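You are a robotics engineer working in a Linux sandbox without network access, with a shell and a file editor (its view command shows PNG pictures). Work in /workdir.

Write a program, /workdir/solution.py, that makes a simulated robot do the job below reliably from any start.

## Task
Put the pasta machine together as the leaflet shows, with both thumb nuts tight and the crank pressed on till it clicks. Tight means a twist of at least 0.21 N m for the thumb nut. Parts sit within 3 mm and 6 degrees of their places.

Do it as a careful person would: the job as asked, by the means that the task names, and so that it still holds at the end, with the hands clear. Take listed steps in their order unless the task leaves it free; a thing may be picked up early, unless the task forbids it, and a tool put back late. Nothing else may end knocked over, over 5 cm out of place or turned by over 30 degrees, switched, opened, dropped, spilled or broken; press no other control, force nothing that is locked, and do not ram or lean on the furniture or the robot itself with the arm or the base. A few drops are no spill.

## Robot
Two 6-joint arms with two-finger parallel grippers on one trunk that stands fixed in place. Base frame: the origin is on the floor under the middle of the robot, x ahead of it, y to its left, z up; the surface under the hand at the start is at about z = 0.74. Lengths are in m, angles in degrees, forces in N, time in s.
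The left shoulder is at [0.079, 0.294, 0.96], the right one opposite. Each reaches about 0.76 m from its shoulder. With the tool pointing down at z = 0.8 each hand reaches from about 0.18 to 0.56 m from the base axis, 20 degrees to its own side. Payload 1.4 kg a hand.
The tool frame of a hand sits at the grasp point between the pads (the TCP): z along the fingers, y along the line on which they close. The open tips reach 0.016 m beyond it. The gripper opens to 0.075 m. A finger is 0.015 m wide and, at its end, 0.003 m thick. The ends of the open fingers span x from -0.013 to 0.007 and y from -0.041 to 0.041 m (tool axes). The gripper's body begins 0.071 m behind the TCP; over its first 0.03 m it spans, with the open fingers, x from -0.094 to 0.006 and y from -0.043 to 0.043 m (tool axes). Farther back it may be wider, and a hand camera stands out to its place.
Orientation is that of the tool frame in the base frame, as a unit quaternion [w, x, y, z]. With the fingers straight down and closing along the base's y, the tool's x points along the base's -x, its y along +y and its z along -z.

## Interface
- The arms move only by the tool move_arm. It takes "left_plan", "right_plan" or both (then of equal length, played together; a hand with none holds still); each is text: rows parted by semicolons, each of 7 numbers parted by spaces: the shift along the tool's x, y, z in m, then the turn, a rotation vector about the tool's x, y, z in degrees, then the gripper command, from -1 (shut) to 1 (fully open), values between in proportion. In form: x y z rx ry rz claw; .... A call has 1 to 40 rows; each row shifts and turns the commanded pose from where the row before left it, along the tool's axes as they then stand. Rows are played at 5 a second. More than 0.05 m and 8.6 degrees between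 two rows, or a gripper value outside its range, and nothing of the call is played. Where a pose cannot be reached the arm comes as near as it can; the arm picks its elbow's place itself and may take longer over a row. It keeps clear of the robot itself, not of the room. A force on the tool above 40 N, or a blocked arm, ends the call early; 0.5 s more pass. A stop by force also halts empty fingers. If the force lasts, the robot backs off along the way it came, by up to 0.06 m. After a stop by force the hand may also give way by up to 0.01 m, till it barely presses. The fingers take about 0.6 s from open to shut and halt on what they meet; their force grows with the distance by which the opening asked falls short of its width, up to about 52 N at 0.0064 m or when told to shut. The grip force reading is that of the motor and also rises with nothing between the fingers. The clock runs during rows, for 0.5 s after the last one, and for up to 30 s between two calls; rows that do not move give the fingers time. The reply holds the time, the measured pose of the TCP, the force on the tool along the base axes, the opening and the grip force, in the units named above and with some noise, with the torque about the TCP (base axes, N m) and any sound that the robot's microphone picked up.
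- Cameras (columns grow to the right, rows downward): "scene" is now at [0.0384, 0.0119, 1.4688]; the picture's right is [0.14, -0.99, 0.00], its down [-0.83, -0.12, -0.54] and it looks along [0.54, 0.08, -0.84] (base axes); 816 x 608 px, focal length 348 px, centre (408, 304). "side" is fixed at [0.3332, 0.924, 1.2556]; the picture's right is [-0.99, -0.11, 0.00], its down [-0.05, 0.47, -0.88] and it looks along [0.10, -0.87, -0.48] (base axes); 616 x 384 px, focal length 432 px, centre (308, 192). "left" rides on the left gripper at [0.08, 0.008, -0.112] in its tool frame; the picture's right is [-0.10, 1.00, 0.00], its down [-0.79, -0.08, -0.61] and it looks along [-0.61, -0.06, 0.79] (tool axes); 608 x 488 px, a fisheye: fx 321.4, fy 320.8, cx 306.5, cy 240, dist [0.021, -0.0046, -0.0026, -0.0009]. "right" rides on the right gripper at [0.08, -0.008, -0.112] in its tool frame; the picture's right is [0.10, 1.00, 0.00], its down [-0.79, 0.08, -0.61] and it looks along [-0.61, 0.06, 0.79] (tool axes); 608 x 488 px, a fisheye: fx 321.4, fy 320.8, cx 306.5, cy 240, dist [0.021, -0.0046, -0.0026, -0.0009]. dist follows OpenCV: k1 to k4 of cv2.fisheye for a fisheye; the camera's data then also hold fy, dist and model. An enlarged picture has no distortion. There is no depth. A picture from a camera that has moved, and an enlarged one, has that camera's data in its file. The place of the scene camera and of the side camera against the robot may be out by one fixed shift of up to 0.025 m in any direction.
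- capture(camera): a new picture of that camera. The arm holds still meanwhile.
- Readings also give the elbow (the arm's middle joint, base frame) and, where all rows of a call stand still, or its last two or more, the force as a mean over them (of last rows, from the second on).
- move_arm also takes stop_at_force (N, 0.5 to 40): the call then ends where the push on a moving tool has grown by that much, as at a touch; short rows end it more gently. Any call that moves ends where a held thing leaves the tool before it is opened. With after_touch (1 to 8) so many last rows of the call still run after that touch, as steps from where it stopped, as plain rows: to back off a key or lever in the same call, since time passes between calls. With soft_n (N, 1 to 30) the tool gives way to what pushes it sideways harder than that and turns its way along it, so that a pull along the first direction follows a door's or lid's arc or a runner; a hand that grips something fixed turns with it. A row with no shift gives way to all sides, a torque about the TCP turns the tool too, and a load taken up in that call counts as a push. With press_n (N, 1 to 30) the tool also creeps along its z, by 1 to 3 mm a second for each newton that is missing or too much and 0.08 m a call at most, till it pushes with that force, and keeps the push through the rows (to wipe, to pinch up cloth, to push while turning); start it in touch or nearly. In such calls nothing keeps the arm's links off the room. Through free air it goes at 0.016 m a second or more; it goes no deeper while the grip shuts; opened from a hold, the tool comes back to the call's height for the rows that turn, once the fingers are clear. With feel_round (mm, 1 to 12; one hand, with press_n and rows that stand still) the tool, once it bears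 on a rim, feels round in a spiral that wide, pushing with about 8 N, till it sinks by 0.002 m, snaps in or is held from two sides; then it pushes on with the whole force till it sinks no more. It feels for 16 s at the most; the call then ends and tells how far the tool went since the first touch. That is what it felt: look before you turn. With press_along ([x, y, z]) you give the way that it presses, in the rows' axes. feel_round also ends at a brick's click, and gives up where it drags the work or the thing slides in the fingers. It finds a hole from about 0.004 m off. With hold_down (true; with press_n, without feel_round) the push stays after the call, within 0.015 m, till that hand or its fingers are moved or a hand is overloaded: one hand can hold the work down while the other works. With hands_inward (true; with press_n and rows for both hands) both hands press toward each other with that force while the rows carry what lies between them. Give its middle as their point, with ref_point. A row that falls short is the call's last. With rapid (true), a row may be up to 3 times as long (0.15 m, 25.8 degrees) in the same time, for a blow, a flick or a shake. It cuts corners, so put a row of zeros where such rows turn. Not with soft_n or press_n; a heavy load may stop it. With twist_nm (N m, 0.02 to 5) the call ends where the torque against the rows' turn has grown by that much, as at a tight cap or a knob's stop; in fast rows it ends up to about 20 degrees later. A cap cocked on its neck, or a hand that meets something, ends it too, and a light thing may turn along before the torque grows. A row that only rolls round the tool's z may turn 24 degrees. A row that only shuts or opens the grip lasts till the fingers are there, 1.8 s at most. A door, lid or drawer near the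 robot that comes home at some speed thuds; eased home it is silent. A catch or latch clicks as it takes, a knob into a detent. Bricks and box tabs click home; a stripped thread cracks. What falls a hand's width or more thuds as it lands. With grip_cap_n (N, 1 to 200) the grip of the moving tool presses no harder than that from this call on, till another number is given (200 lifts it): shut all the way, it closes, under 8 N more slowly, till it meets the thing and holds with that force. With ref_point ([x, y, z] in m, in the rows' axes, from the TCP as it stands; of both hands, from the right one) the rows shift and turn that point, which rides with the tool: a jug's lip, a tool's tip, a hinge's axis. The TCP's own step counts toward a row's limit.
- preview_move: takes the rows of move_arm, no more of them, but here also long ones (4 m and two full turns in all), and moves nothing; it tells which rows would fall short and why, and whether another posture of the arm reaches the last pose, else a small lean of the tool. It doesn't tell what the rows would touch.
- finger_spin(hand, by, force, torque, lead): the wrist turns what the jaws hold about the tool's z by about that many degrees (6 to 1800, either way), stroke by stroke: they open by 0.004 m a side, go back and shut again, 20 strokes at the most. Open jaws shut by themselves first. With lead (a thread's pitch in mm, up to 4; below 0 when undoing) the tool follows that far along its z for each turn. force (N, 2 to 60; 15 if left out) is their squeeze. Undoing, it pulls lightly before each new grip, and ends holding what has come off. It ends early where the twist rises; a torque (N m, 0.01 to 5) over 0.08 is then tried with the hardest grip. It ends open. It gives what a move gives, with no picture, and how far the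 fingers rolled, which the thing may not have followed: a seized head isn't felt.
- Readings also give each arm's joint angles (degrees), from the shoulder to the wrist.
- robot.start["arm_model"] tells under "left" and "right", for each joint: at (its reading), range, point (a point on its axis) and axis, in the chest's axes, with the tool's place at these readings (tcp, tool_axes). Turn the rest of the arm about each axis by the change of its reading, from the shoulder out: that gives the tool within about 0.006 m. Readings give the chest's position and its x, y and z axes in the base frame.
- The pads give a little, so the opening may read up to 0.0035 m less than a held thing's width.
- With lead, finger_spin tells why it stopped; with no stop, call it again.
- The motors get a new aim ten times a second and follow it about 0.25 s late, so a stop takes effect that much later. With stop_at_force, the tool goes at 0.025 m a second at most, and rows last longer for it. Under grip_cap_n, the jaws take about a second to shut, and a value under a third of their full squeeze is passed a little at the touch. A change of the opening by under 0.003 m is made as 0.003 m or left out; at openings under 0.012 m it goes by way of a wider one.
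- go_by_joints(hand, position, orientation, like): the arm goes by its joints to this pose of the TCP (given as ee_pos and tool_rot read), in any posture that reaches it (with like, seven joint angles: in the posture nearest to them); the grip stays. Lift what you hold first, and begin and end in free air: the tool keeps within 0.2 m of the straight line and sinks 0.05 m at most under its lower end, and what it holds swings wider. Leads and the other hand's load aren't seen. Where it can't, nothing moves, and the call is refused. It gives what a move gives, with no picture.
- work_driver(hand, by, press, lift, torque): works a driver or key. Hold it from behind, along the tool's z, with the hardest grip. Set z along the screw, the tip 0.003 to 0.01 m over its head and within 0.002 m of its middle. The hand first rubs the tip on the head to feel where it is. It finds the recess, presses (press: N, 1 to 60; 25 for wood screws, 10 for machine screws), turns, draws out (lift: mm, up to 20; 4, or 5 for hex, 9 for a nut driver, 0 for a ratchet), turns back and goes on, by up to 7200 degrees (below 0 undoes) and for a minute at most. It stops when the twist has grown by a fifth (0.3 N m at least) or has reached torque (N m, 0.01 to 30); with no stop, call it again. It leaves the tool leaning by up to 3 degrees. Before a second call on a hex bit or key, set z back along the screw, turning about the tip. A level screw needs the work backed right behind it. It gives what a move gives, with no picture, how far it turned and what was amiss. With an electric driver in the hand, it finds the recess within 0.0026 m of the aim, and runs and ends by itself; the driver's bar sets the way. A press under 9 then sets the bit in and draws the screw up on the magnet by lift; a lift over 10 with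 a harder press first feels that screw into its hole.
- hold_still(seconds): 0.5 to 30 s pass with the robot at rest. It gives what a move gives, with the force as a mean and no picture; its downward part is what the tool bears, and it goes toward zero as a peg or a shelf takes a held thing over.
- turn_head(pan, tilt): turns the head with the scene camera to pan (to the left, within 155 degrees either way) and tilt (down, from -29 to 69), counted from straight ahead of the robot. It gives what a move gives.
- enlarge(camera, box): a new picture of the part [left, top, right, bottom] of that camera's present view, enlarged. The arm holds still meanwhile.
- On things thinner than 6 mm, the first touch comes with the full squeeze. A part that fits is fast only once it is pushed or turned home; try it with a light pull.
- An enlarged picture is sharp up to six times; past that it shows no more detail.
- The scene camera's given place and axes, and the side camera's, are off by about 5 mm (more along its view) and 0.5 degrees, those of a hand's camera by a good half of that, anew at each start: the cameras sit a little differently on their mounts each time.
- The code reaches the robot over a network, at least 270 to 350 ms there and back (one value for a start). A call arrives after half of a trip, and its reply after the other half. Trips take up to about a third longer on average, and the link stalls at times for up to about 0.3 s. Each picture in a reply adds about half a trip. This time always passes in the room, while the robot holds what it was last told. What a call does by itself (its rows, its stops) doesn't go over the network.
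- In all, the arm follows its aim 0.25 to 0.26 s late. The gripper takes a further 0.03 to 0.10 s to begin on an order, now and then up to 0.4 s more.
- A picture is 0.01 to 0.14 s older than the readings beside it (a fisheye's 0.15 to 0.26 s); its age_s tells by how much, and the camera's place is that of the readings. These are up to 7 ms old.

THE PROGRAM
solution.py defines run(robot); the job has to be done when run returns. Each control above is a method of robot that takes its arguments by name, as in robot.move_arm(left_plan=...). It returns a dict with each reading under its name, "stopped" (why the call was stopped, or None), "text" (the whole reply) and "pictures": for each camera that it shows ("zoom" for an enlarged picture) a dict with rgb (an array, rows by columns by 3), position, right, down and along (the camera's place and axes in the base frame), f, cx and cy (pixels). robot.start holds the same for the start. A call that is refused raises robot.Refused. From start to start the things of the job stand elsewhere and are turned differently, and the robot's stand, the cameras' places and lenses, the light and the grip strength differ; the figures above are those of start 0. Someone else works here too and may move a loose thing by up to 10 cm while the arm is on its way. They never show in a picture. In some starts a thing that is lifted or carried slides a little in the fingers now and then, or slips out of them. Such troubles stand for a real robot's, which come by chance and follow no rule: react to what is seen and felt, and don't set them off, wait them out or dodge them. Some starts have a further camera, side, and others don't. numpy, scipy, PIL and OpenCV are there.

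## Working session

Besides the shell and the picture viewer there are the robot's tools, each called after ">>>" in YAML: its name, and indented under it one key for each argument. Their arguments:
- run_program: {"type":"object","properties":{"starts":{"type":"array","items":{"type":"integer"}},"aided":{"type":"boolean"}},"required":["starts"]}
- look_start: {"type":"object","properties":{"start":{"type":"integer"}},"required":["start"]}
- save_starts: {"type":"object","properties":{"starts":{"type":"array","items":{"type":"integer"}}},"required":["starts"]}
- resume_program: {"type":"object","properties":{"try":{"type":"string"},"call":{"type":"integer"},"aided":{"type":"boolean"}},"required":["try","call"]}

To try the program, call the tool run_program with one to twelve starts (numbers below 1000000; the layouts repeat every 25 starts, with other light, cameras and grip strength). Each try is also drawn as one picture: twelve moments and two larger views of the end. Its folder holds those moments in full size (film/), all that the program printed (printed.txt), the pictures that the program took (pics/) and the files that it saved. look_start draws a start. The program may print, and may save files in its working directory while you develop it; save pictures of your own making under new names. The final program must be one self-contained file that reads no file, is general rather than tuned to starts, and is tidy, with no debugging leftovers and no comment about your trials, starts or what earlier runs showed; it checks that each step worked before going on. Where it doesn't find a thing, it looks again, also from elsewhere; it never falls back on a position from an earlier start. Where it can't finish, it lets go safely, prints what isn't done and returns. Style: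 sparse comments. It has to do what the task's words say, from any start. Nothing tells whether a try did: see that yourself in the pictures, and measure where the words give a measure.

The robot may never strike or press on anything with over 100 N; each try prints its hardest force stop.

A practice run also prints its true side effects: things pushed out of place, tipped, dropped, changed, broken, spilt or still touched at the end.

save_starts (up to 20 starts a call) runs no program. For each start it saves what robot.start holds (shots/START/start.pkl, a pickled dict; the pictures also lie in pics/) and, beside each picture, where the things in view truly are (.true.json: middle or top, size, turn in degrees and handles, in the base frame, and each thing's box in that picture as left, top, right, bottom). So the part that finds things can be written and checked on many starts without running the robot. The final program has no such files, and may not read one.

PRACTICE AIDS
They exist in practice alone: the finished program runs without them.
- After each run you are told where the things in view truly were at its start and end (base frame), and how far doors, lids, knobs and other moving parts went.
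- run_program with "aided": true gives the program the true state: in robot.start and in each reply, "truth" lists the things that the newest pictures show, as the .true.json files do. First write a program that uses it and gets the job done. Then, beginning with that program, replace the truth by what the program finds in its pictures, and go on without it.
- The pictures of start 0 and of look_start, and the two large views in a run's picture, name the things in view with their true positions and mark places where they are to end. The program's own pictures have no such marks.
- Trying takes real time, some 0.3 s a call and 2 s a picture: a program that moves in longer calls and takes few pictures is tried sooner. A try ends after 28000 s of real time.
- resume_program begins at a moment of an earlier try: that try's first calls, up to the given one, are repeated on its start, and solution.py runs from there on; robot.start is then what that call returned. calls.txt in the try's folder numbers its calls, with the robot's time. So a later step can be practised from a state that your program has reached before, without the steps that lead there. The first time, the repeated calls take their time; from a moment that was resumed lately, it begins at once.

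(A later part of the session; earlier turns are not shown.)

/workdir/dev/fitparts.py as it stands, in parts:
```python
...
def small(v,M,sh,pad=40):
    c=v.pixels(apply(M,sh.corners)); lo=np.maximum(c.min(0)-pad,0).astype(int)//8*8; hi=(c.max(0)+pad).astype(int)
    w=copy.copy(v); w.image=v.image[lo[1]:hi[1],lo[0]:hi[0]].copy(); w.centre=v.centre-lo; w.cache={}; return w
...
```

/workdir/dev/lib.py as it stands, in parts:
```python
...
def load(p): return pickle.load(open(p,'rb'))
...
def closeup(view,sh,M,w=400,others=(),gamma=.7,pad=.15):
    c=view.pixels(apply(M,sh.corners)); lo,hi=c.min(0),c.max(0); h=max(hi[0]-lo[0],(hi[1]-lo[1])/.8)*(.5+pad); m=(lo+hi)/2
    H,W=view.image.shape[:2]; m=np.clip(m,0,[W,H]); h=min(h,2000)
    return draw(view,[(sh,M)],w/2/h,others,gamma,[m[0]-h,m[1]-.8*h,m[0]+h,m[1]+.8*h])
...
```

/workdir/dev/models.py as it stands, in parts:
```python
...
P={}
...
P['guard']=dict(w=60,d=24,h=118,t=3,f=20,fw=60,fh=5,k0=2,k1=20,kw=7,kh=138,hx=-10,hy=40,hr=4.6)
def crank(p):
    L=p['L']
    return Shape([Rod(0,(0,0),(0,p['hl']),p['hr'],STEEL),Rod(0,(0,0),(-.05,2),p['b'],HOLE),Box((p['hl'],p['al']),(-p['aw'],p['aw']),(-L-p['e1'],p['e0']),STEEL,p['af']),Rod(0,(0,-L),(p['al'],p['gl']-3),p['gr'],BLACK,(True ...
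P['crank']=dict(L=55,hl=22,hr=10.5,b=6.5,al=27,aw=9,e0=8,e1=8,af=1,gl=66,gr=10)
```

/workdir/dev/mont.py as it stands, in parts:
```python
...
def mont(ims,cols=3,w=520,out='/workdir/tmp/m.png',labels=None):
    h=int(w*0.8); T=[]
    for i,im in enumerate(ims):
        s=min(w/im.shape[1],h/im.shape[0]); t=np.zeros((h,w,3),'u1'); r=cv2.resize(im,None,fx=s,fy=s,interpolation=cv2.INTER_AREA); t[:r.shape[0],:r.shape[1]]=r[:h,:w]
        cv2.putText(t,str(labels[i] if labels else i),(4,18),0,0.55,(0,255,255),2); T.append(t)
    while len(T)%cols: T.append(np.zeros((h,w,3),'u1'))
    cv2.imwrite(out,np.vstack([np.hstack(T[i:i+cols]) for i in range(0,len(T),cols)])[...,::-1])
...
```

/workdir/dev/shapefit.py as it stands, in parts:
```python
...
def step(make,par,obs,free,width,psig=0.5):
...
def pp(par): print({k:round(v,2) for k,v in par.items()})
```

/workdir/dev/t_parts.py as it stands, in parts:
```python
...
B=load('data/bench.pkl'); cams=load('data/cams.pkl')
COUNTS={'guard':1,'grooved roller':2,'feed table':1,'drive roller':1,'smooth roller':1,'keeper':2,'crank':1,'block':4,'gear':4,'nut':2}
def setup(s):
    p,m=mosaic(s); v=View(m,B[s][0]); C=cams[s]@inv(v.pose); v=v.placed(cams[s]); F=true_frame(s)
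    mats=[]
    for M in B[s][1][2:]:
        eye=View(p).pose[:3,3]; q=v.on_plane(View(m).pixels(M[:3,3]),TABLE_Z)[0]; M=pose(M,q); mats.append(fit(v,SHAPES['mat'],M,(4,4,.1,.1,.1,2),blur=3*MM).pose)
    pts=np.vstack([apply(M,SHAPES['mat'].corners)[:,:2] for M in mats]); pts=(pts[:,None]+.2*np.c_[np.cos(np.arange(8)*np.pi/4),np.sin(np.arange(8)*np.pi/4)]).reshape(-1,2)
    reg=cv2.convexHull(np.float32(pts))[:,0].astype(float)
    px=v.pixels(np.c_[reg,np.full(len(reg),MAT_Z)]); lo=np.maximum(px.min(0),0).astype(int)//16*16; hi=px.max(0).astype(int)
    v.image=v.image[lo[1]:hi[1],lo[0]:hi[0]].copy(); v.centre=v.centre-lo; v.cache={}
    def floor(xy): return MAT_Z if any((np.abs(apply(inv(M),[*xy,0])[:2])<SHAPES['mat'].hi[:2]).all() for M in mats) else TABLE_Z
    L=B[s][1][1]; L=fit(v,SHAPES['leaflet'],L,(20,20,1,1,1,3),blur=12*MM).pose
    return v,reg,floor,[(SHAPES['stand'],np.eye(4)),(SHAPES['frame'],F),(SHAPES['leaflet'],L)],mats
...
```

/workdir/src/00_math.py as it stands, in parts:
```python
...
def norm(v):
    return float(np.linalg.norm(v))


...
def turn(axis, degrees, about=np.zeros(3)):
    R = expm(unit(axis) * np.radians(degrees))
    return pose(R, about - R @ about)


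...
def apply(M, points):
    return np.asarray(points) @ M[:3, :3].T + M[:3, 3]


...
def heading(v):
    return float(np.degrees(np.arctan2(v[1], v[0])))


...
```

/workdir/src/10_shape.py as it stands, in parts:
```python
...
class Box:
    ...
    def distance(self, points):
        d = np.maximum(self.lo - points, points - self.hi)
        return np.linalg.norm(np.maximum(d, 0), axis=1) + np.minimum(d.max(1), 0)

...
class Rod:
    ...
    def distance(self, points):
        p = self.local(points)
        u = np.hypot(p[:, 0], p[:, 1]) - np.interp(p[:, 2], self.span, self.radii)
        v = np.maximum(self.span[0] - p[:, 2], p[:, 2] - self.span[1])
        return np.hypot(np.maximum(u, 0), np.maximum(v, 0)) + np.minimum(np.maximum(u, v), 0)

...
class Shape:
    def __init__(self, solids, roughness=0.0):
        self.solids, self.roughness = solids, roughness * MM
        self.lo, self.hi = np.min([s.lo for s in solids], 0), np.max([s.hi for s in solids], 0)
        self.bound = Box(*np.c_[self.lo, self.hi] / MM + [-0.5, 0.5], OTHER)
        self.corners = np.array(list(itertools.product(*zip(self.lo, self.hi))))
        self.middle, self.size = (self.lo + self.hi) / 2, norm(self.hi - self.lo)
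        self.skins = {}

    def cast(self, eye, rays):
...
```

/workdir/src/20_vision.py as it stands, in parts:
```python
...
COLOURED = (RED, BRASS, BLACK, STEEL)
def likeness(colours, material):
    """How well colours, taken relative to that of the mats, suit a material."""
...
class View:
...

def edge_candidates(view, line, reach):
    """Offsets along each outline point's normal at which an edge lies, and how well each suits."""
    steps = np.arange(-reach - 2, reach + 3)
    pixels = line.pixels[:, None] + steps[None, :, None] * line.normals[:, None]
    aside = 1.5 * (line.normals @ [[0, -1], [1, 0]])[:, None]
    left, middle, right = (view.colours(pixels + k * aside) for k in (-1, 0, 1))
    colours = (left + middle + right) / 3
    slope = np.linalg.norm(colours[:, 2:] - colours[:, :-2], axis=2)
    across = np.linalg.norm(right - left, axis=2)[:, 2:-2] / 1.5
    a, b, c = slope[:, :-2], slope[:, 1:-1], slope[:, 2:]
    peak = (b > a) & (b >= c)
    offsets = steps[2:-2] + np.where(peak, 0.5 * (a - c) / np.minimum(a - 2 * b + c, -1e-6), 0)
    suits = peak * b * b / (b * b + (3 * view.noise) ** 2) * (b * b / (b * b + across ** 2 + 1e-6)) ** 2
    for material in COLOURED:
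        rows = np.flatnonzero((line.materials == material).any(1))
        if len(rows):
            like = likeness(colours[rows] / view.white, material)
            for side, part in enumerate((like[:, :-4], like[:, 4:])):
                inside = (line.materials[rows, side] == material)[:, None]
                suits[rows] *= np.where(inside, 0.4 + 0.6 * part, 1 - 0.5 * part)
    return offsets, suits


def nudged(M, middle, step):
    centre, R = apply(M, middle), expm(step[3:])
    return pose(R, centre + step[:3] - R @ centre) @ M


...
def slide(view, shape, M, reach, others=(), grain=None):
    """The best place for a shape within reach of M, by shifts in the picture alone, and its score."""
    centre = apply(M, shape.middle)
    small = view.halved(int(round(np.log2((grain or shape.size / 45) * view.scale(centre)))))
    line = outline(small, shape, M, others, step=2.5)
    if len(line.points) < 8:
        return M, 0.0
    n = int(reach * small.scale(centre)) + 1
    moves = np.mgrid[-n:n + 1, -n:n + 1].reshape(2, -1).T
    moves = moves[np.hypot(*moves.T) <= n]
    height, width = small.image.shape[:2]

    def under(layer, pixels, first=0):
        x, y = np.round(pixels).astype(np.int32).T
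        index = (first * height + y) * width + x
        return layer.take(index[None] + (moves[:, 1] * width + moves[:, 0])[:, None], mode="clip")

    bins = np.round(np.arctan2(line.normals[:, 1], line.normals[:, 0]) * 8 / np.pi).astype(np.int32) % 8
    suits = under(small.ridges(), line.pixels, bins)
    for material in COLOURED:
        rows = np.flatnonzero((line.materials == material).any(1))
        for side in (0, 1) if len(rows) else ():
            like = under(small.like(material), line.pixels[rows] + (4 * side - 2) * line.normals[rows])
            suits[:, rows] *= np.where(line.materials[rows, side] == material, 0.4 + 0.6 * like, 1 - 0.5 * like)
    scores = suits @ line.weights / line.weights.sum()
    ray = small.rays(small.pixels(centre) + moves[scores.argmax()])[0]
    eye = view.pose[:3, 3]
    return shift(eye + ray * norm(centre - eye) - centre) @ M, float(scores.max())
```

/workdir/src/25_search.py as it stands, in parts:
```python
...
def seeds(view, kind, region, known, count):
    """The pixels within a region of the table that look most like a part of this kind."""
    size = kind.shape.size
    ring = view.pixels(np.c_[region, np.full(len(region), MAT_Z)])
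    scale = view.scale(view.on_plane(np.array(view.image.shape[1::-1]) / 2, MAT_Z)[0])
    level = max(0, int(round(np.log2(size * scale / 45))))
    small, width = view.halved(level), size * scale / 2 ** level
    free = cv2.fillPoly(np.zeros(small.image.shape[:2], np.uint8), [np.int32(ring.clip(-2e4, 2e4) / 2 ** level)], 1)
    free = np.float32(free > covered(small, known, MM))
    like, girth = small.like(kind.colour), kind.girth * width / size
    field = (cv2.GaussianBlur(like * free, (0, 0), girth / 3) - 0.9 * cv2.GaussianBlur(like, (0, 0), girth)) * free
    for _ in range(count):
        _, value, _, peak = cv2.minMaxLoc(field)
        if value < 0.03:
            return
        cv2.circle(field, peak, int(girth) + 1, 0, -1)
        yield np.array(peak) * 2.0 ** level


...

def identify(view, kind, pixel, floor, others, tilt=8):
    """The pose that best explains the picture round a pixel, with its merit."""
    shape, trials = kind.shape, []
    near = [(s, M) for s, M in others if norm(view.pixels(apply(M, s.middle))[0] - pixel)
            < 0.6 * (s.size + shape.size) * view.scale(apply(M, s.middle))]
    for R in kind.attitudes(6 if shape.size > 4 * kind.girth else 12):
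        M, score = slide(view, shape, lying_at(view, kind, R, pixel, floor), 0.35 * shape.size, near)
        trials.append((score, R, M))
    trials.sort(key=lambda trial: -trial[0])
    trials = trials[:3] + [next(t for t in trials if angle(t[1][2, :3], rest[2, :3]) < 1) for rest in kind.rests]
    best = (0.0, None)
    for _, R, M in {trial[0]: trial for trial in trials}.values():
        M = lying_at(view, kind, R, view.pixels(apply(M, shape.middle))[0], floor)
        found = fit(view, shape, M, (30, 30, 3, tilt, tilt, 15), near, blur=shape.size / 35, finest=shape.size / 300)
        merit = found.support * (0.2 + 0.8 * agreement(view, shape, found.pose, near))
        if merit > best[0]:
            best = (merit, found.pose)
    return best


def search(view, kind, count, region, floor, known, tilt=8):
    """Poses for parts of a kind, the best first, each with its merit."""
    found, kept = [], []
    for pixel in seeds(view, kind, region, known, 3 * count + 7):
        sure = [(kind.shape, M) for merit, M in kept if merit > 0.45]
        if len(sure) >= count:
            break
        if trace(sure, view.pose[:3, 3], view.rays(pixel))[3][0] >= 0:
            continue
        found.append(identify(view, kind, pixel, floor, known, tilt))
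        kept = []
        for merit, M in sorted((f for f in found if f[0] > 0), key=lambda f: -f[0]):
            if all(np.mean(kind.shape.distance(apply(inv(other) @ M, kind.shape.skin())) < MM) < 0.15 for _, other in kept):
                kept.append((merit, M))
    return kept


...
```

View /workdir/tmp/m.png

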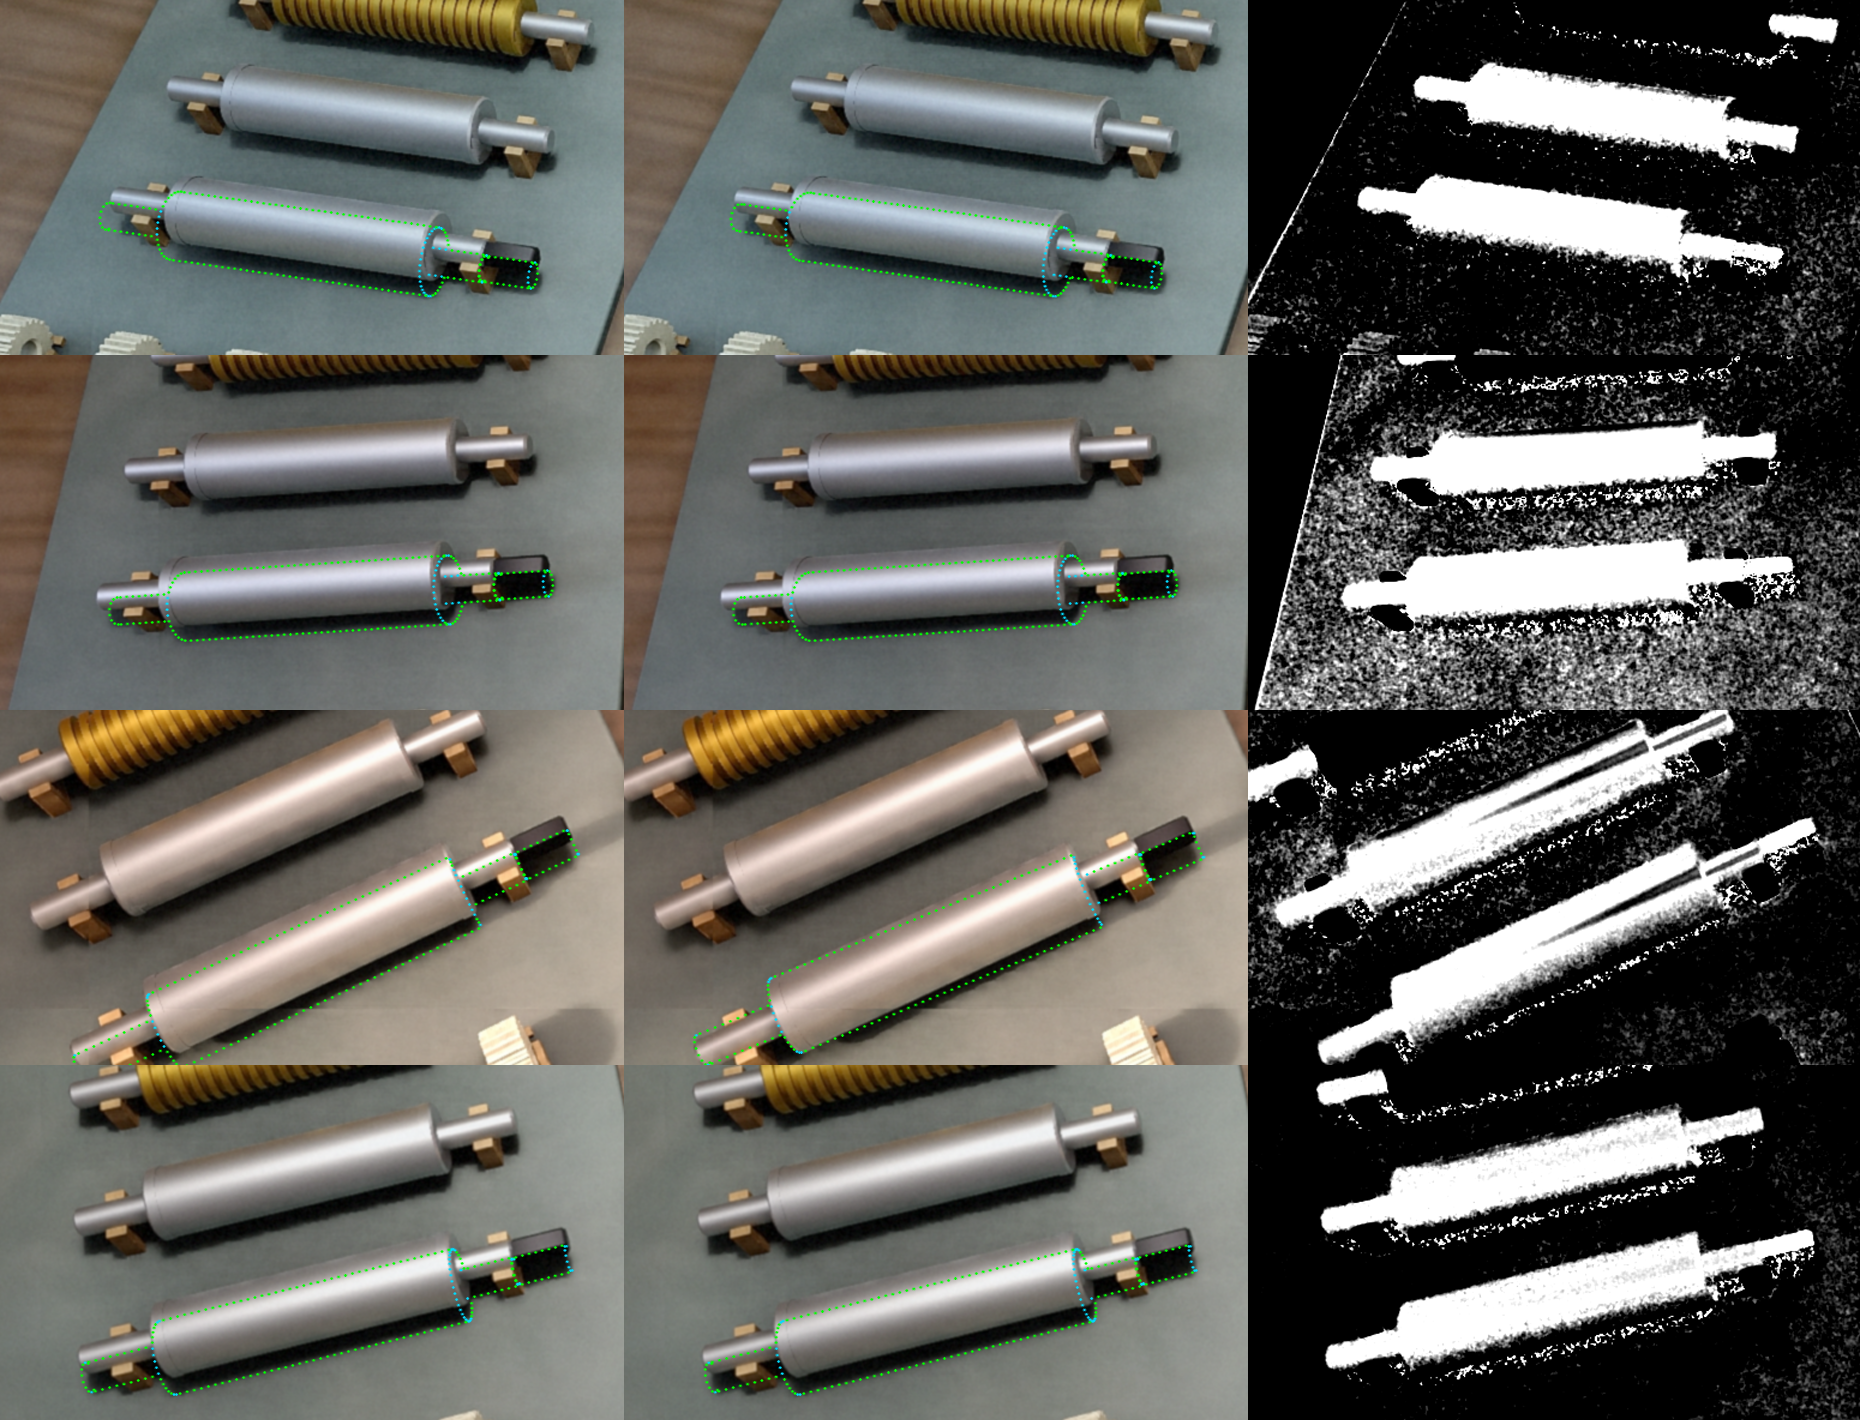

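```bash
cd /workdir; python3 - <<'E'
s=open('/workdir/src/20_vision.py').read()
a=s.index('def edge_candidates'); b=s.index('def nudged')
s=s[:a]+'''def peaks(profiles):
    a, b, c = profiles[:, :-2], profiles[:, 1:-1], profiles[:, 2:]
    peak = (b > a) & (b >= c)
    return peak, np.where(peak, 0.5 * (a - c) / np.minimum(a - 2 * b + c, -1e-6), 0)


def sides(line):
    """For each telling material, the outline points that border it, and on which side it lies."""
    for material in COLOURED:
        sign = np.diff((line.materials == material).astype(int), axis=1)[:, 0]
        rows = np.flatnonzero(sign * (line.materials.min(1) == material))
        if len(rows):
            yield material, rows, sign[rows]


def edge_candidates(view, line, reach):
    """Offsets along each outline point's normal at which an edge lies, and how well each suits."""
    steps = np.arange(-reach - 3, reach + 4)
    pixels = line.pixels[:, None] + steps[None, :, None] * line.normals[:, None]
    aside = 1.5 * (line.normals @ [[0, -1], [1, 0]])[:, None]
    left, middle, right = (view.colours(pixels + k * aside) for k in (-1, 0, 1))
    colours = (left + middle + right) / 3
    slope = np.linalg.norm(colours[:, 3:-1] - colours[:, 1:-3], axis=2)
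    across = np.linalg.norm(right - left, axis=2)[:, 3:-3] / 1.5
    peak, offsets = peaks(slope)
    power = slope[:, 1:-1] ** 2
    suits = peak * power / (power + (3 * view.noise) ** 2) * (power / (power + across ** 2 + 1e-6)) ** 2
    for material, rows, sign in sides(line):
        like = likeness(colours[rows] / view.white, material)
        rise = sign[:, None] * (like[:, 4:] + like[:, 3:-1] - like[:, 1:-3] - like[:, :-4]) / 2
        peak, finer = peaks(rise)
        rise = rise[:, 1:-1]
        plain, tinted = suits[rows] * np.clip(0.35 + 0.9 * rise, 0.1, 1), 0.7 * peak * np.maximum(rise, 0) ** 2
        tinted *= cv2.dilate(plain, np.ones((1, 5), np.uint8)) < 0.6
        suits[rows], offsets[rows] = np.maximum(plain, tinted), np.where(tinted > plain, finer, offsets[rows])
    return steps[3:-3] + offsets, suits


'''+s[b:]
a=s.index('    for material in COLOURED:\n        rows = np.flatnonzero((line.materials == material).any(1))'); b=s.index('    scores = suits @')
s=s[:a]+'''    for material, rows, sign in sides(line):
        inward = 1.4 * sign[:, None] * line.normals[rows]
        rise = np.subtract(*(under(small.like(material), line.pixels[rows] + k * inward) for k in (1, -1)))
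        suits[:, rows] = np.maximum(suits[:, rows] * np.clip(0.35 + 0.9 * rise, 0.1, 1), 0.8 * rise)
'''+s[b:]
s=s.replace("(grain or shape.size / 45)","(grain or min(shape.size / 45, shape.girth / 12))")
open('/workdir/src/20_vision.py','w').write(s)
s=open('/workdir/src/10_shape.py').read()
s=s.replace("        self.skins = {}\n","        self.girth, self.skins = np.sort(self.hi - self.lo)[1], {}\n")
open('/workdir/src/10_shape.py','w').write(s)
s=open('/workdir/src/25_search.py').read()
s=s.replace("- 0.9 * cv2.GaussianBlur(like, (0, 0), girth))","- 0.8 * cv2.GaussianBlur(like, (0, 0), girth))")
open('/workdir/src/25_search.py','w').write(s)
s=open('/workdir/dev/t_parts.py').read()
a=s.index("    pts=np.vstack"); b=s.index("    px=v.pixels")
s=s[:a]+'''    mats.sort(key=lambda M:heading(M[:3,3])); d=mats[1][:3,3]-mats[0][:3,3]; Bn=turn(Z,heading(d)-90)
    pts=apply(inv(Bn),np.vstack([apply(M,SHAPES['mat'].corners) for M in mats])); lo,hi=pts.min(0)-[.06,.15,0],pts.max(0)+.15
    reg=apply(Bn,[(lo[0],lo[1],0),(hi[0],lo[1],0),(hi[0],hi[1],0),(lo[0],hi[1],0)])[:,:2]
'''+s[b:]
s=s.replace("'feed table':1,'drive roller':1,'smooth roller':1,'keeper':2,","'feed table':1,'keeper':2,'drive roller':1,'smooth roller':1,").replace("'crank':1,'block':4,'gear':4,","'block':4,'gear':4,'crank':1,")
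open('/workdir/dev/t_parts.py','w').write(s)
E
python3 dev/t_parts.py "[12,13,14,15,16,17,18,19,20,21,22,24]" | cut -c1-220
```

```text
13 gu:42|-- gr:36,30|05 fe:85|-- ke:74,70|-- dr:38|13 sm:34|24 bl:75,73,73,04|04 ge:53,52,52,47|-- cr:31|14 nu:45,38|33  19s [('smoot', 61), ('block', 80)]
12 gu:45|-- gr:50,38|07 fe:84|-- ke:85,80|-- dr:44|16 sm:34|16 bl:82,80,78,26|05 ge:58,57,56,51|-- cr:21|20 nu:40,40|24  22s []
14 gu:50|-- gr:45,36|05 fe:91|-- ke:80,42|12 dr:49|05 sm:34|11 bl:79,74,70,64|-- ge:68,62,54,49|21 cr:34|19 nu:56,41|30  19s []
15 gu:45|-- gr:34,34|08 fe:81|-- ke:81,42|23 dr:40|14 sm:25|17 bl:74,72,67,16|09 ge:52,50,45,45|32 cr:22|20 nu:31,24|18  26s [('block', 127)]
16 gu:48|-- gr:44,41|05 fe:76|-- ke:71,68|-- dr:47|04 sm:44|32 bl:82,81,71,30|06 ge:57,56,55,50|-- cr:25|15 nu:33,31|27  20s [('smoot', 64)]
17 gu:48|-- gr:50,49|04 fe:69|-- ke:83,63|-- dr:48|09 sm:40|21 bl:78,74,74,62|-- ge:56,55,54,54|-- cr:29|15 nu:38,34|27  15s []
18 gu:40|-- gr:45,44|04 fe:89|-- ke:73,66|-- dr:46|06 sm:35|24 bl:78,77,76,74|-- ge:59,57,57,52|-- cr:26|26 nu:36,27|24  14s []
19 gu:53|-- gr:47,42|03 fe:84|-- ke:70,47|-- dr:40|20 sm:36|27 bl:75,75,72,70|-- ge:39,35,34,31|31 cr:35|18 nu:48,40|22  15s [('gear', 50), ('gear', 52)]
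20 gu:52|-- gr:51,40|05 fe:83|-- ke:78,60|-- dr:46|03 sm:37|29 bl:79,73,64,56|-- ge:50,48,48,44|33 cr:26|15 nu:46,34|22  13s []
21 gu:35|-- gr:45,44|05 fe:67|-- ke:83,77|-- dr:36|16 sm:27|12 bl:68,64,63,61|-- ge:67,60,54,52|12 cr:31|25 nu:41,31|28  16s []
22 gu:36|07 gr:40,39|10 fe:70|-- ke:78,58|-- dr:37|15 sm:38|24 bl:73,69,67,66|-- ge:65,64,63,56|-- cr:28|15 nu:44,37|31  15s [('smoot', 64), ('keepe', 9)]
24 gu:38|14 gr:34,30|03 fe:89|-- ke:62,60|-- dr:57|07 sm:48|36 bl:74,72,69,66|-- ge:55,54,51,41|21 cr:36|16 nu:41,38|31  14s [('smoot', 61)]
```

```bash
cd /workdir; python3 - <<'E'
s=open('/workdir/src/25_search.py').read()
s=s.replace("if all(np.mean(kind.shape.distance(apply(inv(other) @ M, kind.shape.skin())) < MM) < 0.15 for _, other in kept):","if not overlaps(kind.shape, M, [(kind.shape, other) for _, other in kept]):")
s=s.replace("        if merit > best[0]:","        if merit > best[0] and not overlaps(shape, found.pose, near):")
s=s.replace("def identify(",'''def overlaps(shape, M, bodies):
    skin = apply(M, shape.skin())
    return any(np.mean(other.distance(apply(inv(N), skin)) < 0.5 * MM) > 0.15 for other, N in bodies)


def identify(''')
open('/workdir/src/25_search.py','w').write(s)
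E
python3 dev/t_parts.py "[s for s in range(25) if s not in(4,23)]" | cut -c1-200
cat > dev/fit3.py <<'E'
from t_parts import *
from models import *
R=load('data/parts.pkl'); OBS={k:[] for k in('nut','guard','crank','keeper')}
def small(v,M,sh,pad=40):
    c=v.pixels(apply(M,sh.corners)); lo=np.maximum(c.min(0)-pad,0).astype(int)//8*8; hi=(c.max(0)+pad).astype(int)
    w=copy.copy(v); w.image=v.image[lo[1]:hi[1],lo[0]:hi[0]].copy(); w.centre=v.centre-lo; w.cache={}; return w
for s in [12,13,14,15,16,17,18,19,20,21,22,24,0,1,2,3,5,6]:
    v=setup(s)[0]
    for k,m,M in R[s][0]:
        if k in OBS: OBS[k].append([small(v,M,SHAPES[k]),M,(5,5,1,5,5,5),(),M]); OBS[k][-1][0].s=s
pickle.dump(OBS,open('data/obs3.pkl','wb'))
mont([closeup(o[0],SHAPES[k],o[1],240,pad=.1) for k in('nut','crank') for o in OBS[k][:24 if k=='nut' else 16]],8,240)
E
python3 dev/fit3.py
```

```text
 1 gu:49|-- gr:43,42|06 fe:71|-- ke:75,69|-- dr:52|23 sm:41|09 bl:82,78,74,70|-- ge:64,64,59,55|-- cr:31|22 nu:39,23|20  13s []
 0 gu:35|08 gr:39,37|06 fe:83|-- ke:63,60|-- dr:53|22 sm:41|26 bl:82,75,71,70|-- ge:51,44,40,39|34 cr:33|13 nu:42,36|23  15s []
 2 gu:43|04 gr:44,41|07 fe:85|-- ke:81,79|-- dr:49|04 sm:33|12 bl:78,74,74,35|06 ge:62,61,56,51|-- cr:31|16 nu:44,43|24  18s []
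 3 gu:34|-- gr:47,45|04 fe:78|-- ke:79,76|-- dr:45|-- sm:39|11 bl:85,83,73,31|07 ge:65,63,62,57|-- cr:35|21 nu:43,40|26  17s []
 5 gu:36|09 gr:43,43|06 fe:83|-- ke:70,70|-- dr:40|09 sm:31|09 bl:78,76,69,68|-- ge:65,64,63,60|-- cr:25|15 nu:32,29|24  16s []
 6 gu:43|09 gr:35,29|05 fe:87|-- ke:62,51|-- dr:46|06 sm:30|16 bl:70,60,55,53|-- ge:48,47,45,41|28 cr:30|15 nu:41,40|30  15s []
 7 gu:21|-- gr:43,41|10 fe:82|-- ke:80,71|-- dr:49|10 sm:31|13 bl:83,80,71,67|-- ge:70,63,58,55|11 cr:33|15 nu:41,39|28  15s [('feed ', 8)]
 8 gu:25|-- gr:39,38|09 fe:83|-- ke:83,76|-- dr:43|17 sm:31|10 bl:85,84,79,67|-- ge:58,57,56,52|15 cr:24|14 nu:35,34|34  16s []
 9 gu:34|09 gr:42,38|03 fe:80|-- ke:80,64|-- dr:46|06 sm:32|29 bl:79,75,73,73|-- ge:62,60,60,51|-- cr:32|20 nu:37,28|25  15s []
10 gu:35|17 gr:37,34|09 fe:65|-- ke:64,62|-- dr:44|07 sm:25|10 bl:79,76,76,74|-- ge:35,35,34,30|29 cr:26|14 nu:33,24|21  21s [('gear', 233), ('gear', 181), ('gear', 129), ('gear', 77)]
11 gu:43|09 gr:44,42|07 fe:70|-- ke:63,61|-- dr:44|14 sm:28|12 bl:81,78,71,70|-- ge:66,64,58,55|-- cr:33|14 nu:47,29|23  18s []
12 gu:45|-- gr:50,38|07 fe:84|-- ke:85,80|-- dr:44|16 sm:34|16 bl:82,80,78,26|04 ge:58,57,56,51|-- cr:21|20 nu:40,40|24  24s []
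13 gu:42|-- gr:36,30|05 fe:85|-- ke:74,70|-- dr:38|13 sm:24|24 bl:75,73,73,04|04 ge:53,52,52,47|-- cr:31|14 nu:45,38|25  20s [('smoot', 297), ('block', 80)]
14 gu:50|-- gr:45,36|05 fe:91|-- ke:80,42|12 dr:49|05 sm:34|11 bl:79,74,70,64|-- ge:68,62,54,49|21 cr:34|19 nu:56,41|30  17s []
15 gu:45|-- gr:34,34|08 fe:81|-- ke:81,42|23 dr:40|14 sm:25|17 bl:74,72,67,16|09 ge:52,50,45,45|32 cr:22|20 nu:31,24|18  26s [('block', 127)]
16 gu:48|-- gr:44,41|05 fe:76|-- ke:71,68|-- dr:47|04 sm:32|23 bl:82,81,71,30|06 ge:57,56,55,50|-- cr:25|22 nu:33,31|27  20s []
17 gu:48|-- gr:50,49|04 fe:69|-- ke:83,63|-- dr:48|09 sm:40|21 bl:78,74,74,62|-- ge:56,55,54,54|-- cr:29|15 nu:38,34|27  15s []
18 gu:40|-- gr:45,44|04 fe:89|-- ke:73,66|-- dr:46|06 sm:35|24 bl:78,77,76,74|-- ge:59,57,57,52|-- cr:26|26 nu:36,27|24  16s []
19 gu:53|-- gr:47,42|03 fe:84|-- ke:70,47|-- dr:40|20 sm:36|27 bl:75,75,72,70|-- ge:39,35,34,31|31 cr:35|18 nu:48,40|22  18s [('gear', 50), ('gear', 52)]
20 gu:52|-- gr:51,40|05 fe:83|-- ke:78,60|-- dr:46|03 sm:37|29 bl:79,73,64,56|-- ge:50,48,48,44|33 cr:26|15 nu:46,34|22  17s []
21 gu:35|-- gr:45,44|05 fe:67|-- ke:83,77|-- dr:36|16 sm:27|12 bl:68,64,63,61|-- ge:67,60,54,52|12 cr:31|25 nu:41,31|28  20s []
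22 gu:36|07 gr:40,39|10 fe:70|-- ke:78,58|-- dr:37|15 sm:24|21 bl:73,69,67,66|-- ge:65,64,63,56|-- cr:28|16 nu:44,37|31  19s [('keepe', 9)]
24 gu:38|14 gr:34,30|03 fe:89|-- ke:62,60|-- dr:57|07 sm:36|24 bl:74,72,69,66|-- ge:55,54,51,41|21 cr:36|14 nu:41,38|31  16s []
```

View /workdir/tmp/m.png

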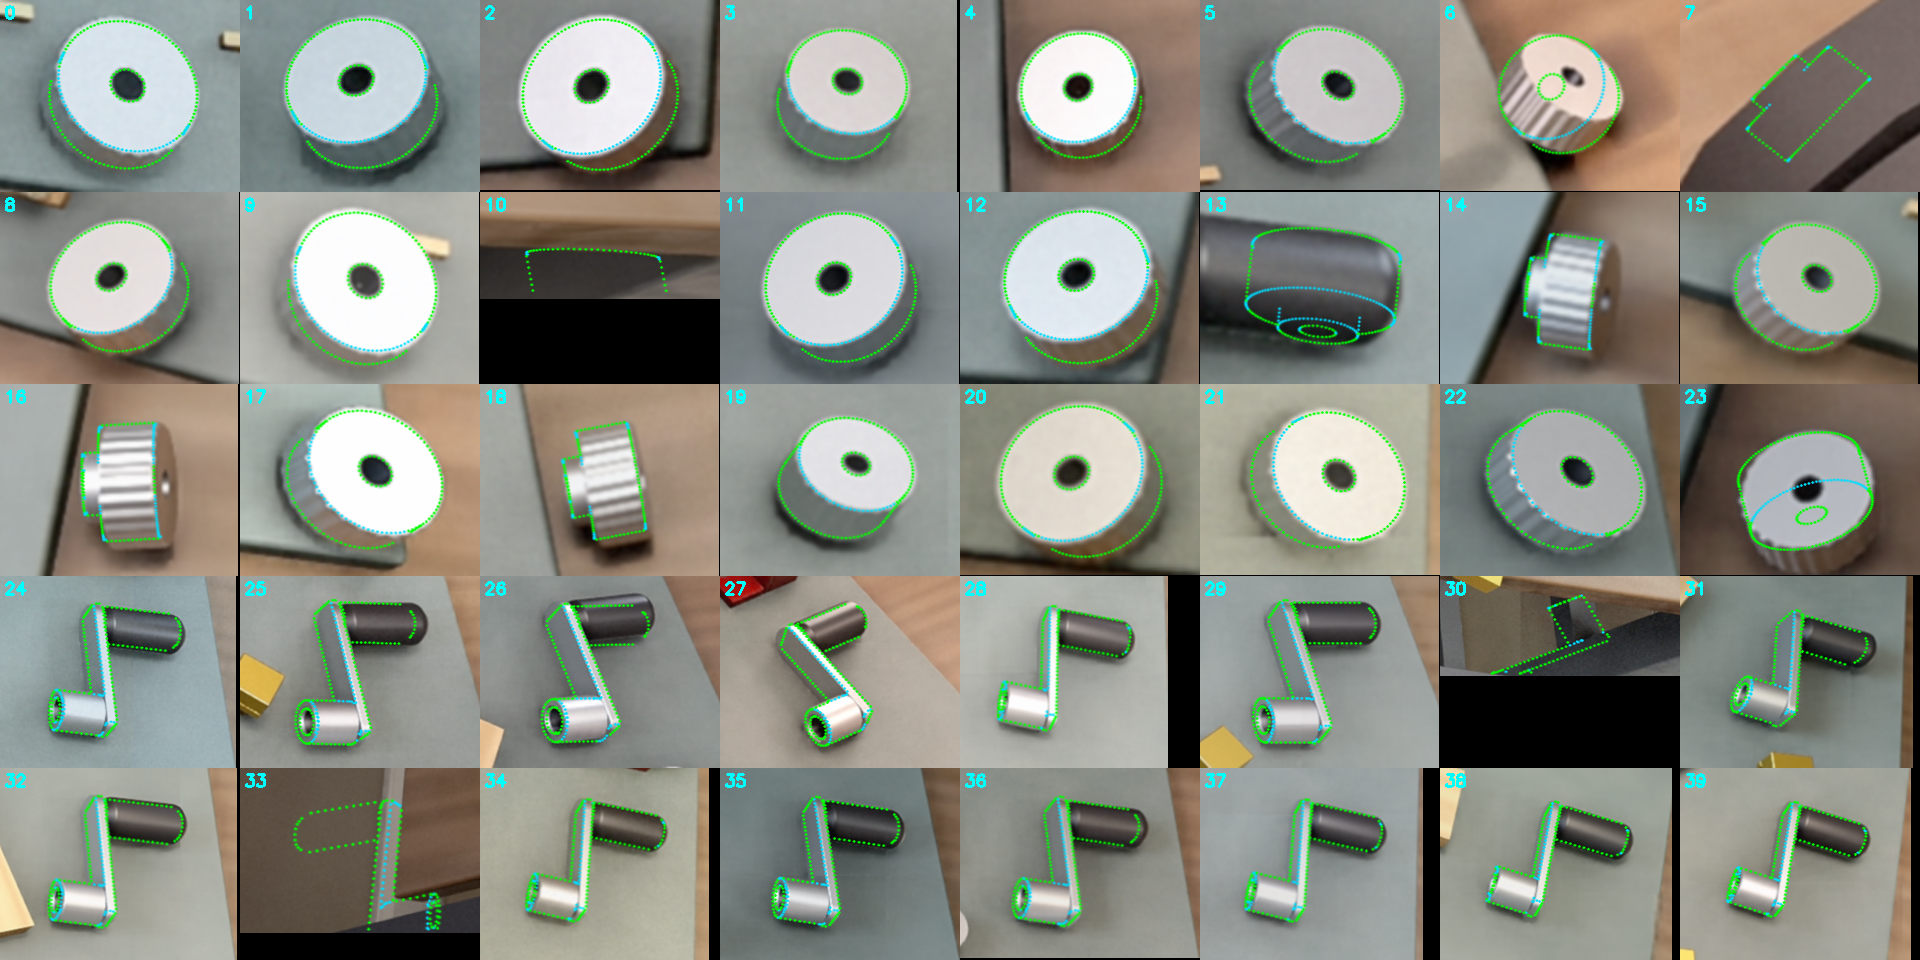

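```bash
cd /workdir; python3 - <<'E'
s=open('/workdir/dev/models.py').read()
s=s[:s.index('def crank')]+'''def crank(p):
    L=p['L']; xs=(p['hl'],p['al']); g=p['gr']
    return Shape([Rod(0,(0,0),(0,p['hl']),p['hr'],STEEL),Rod(0,(0,0),(-.05,2),p['b'],HOLE),Box(xs,(-p['aw'],p['aw']),(-L,0),STEEL,.8),Rod(0,(0,0),xs,p['aw'],STEEL),Rod(0,(0,-L),xs,p['aw'],STEEL),
      Rod(0,(0,-L),(p['al'],p['al']+4),(g-3,g),BLACK,(False,False)),Rod(0,(0,-L),(p['al']+4,p['gl']-4),g,BLACK,(False,False)),Rod(0,(0,-L),(p['gl']-4,p['gl']),(g,g-4),BLACK,(False,True))])
P['crank']=dict(L=55,hl=22,hr=10.5,b=6.5,al=27,aw=10,gl=67,gr=10)
P['keeper']=dict(a=13.5,b=52.8,h=10,r=3.66,li=10.3,lh=4)
P['nut']=dict(c=4,h=17,r=13.8,rc=7,b=3.2)
'''
open('/workdir/dev/models.py','w').write(s)
E
cat > dev/fit4.py <<'E'
from models import *
OBS=load('data/obs3.pkl')
for k in sys.argv[1].split(','):
    obs=OBS[k]; par=P[k]; mk=globals()[k]
    if k=='nut': obs=[o for i,o in enumerate(obs) if i not in(6,7,10,13,23)]
    for w in(2,1.5,1): sup=step(mk,par,obs,[],w)
    obs=[o for o,s in zip(obs,sup) if s>np.median(sup)*.75]
    for w in(2,2,1.5,1.5,1.2,1,1,1,.7,.7,.7,.5,.5,.5,.3,.3,.3): sup=step(mk,par,obs,list(par),w,1)
    print(k,len(obs),np.percentile(sup,[0,50,100])); pp(par); OBS[k]=obs
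mont([closeup(o[0],globals()[k](P[k]),o[1],w,pad=.05) for k in sys.argv[1].split(',') for w in[380] for o in (OBS[k][:10] if k=='guard' else OBS[k][8:13])],5,380)
E
python3 dev/fit4.py nut,crank,keeper,guard
```

```text
nut 29 [0.41 0.66 0.74]
{'c': 4.8, 'h': 16.75, 'r': 13.59, 'rc': 7.71, 'b': 3.02}
crank 16 [0.4  0.51 0.58]
{'L': 51.41, 'hl': 20.3, 'hr': 10.93, 'b': 9.32, 'al': 24.88, 'aw': 12.48, 'gl': 67.1, 'gr': 12.71}
keeper 33 [0.33 0.83 0.92]
{'a': 13.52, 'b': 52.79, 'h': 13.56, 'r': 3.66, 'li': 10.5, 'lh': -0.38}
guard 18 [0.57 0.74 0.83]
{'w': 60.3, 'd': 24.22, 'h': 118.55, 't': 3.74, 'f': 21.73, 'fw': 60.49, 'fh': 5.68, 'k0': 0.41, 'k1': 17.1, 'kw': 6.53, 'kh': 140.04, 'hx': -13.0, 'hy': 39.0, 'hr': 4.2}
```

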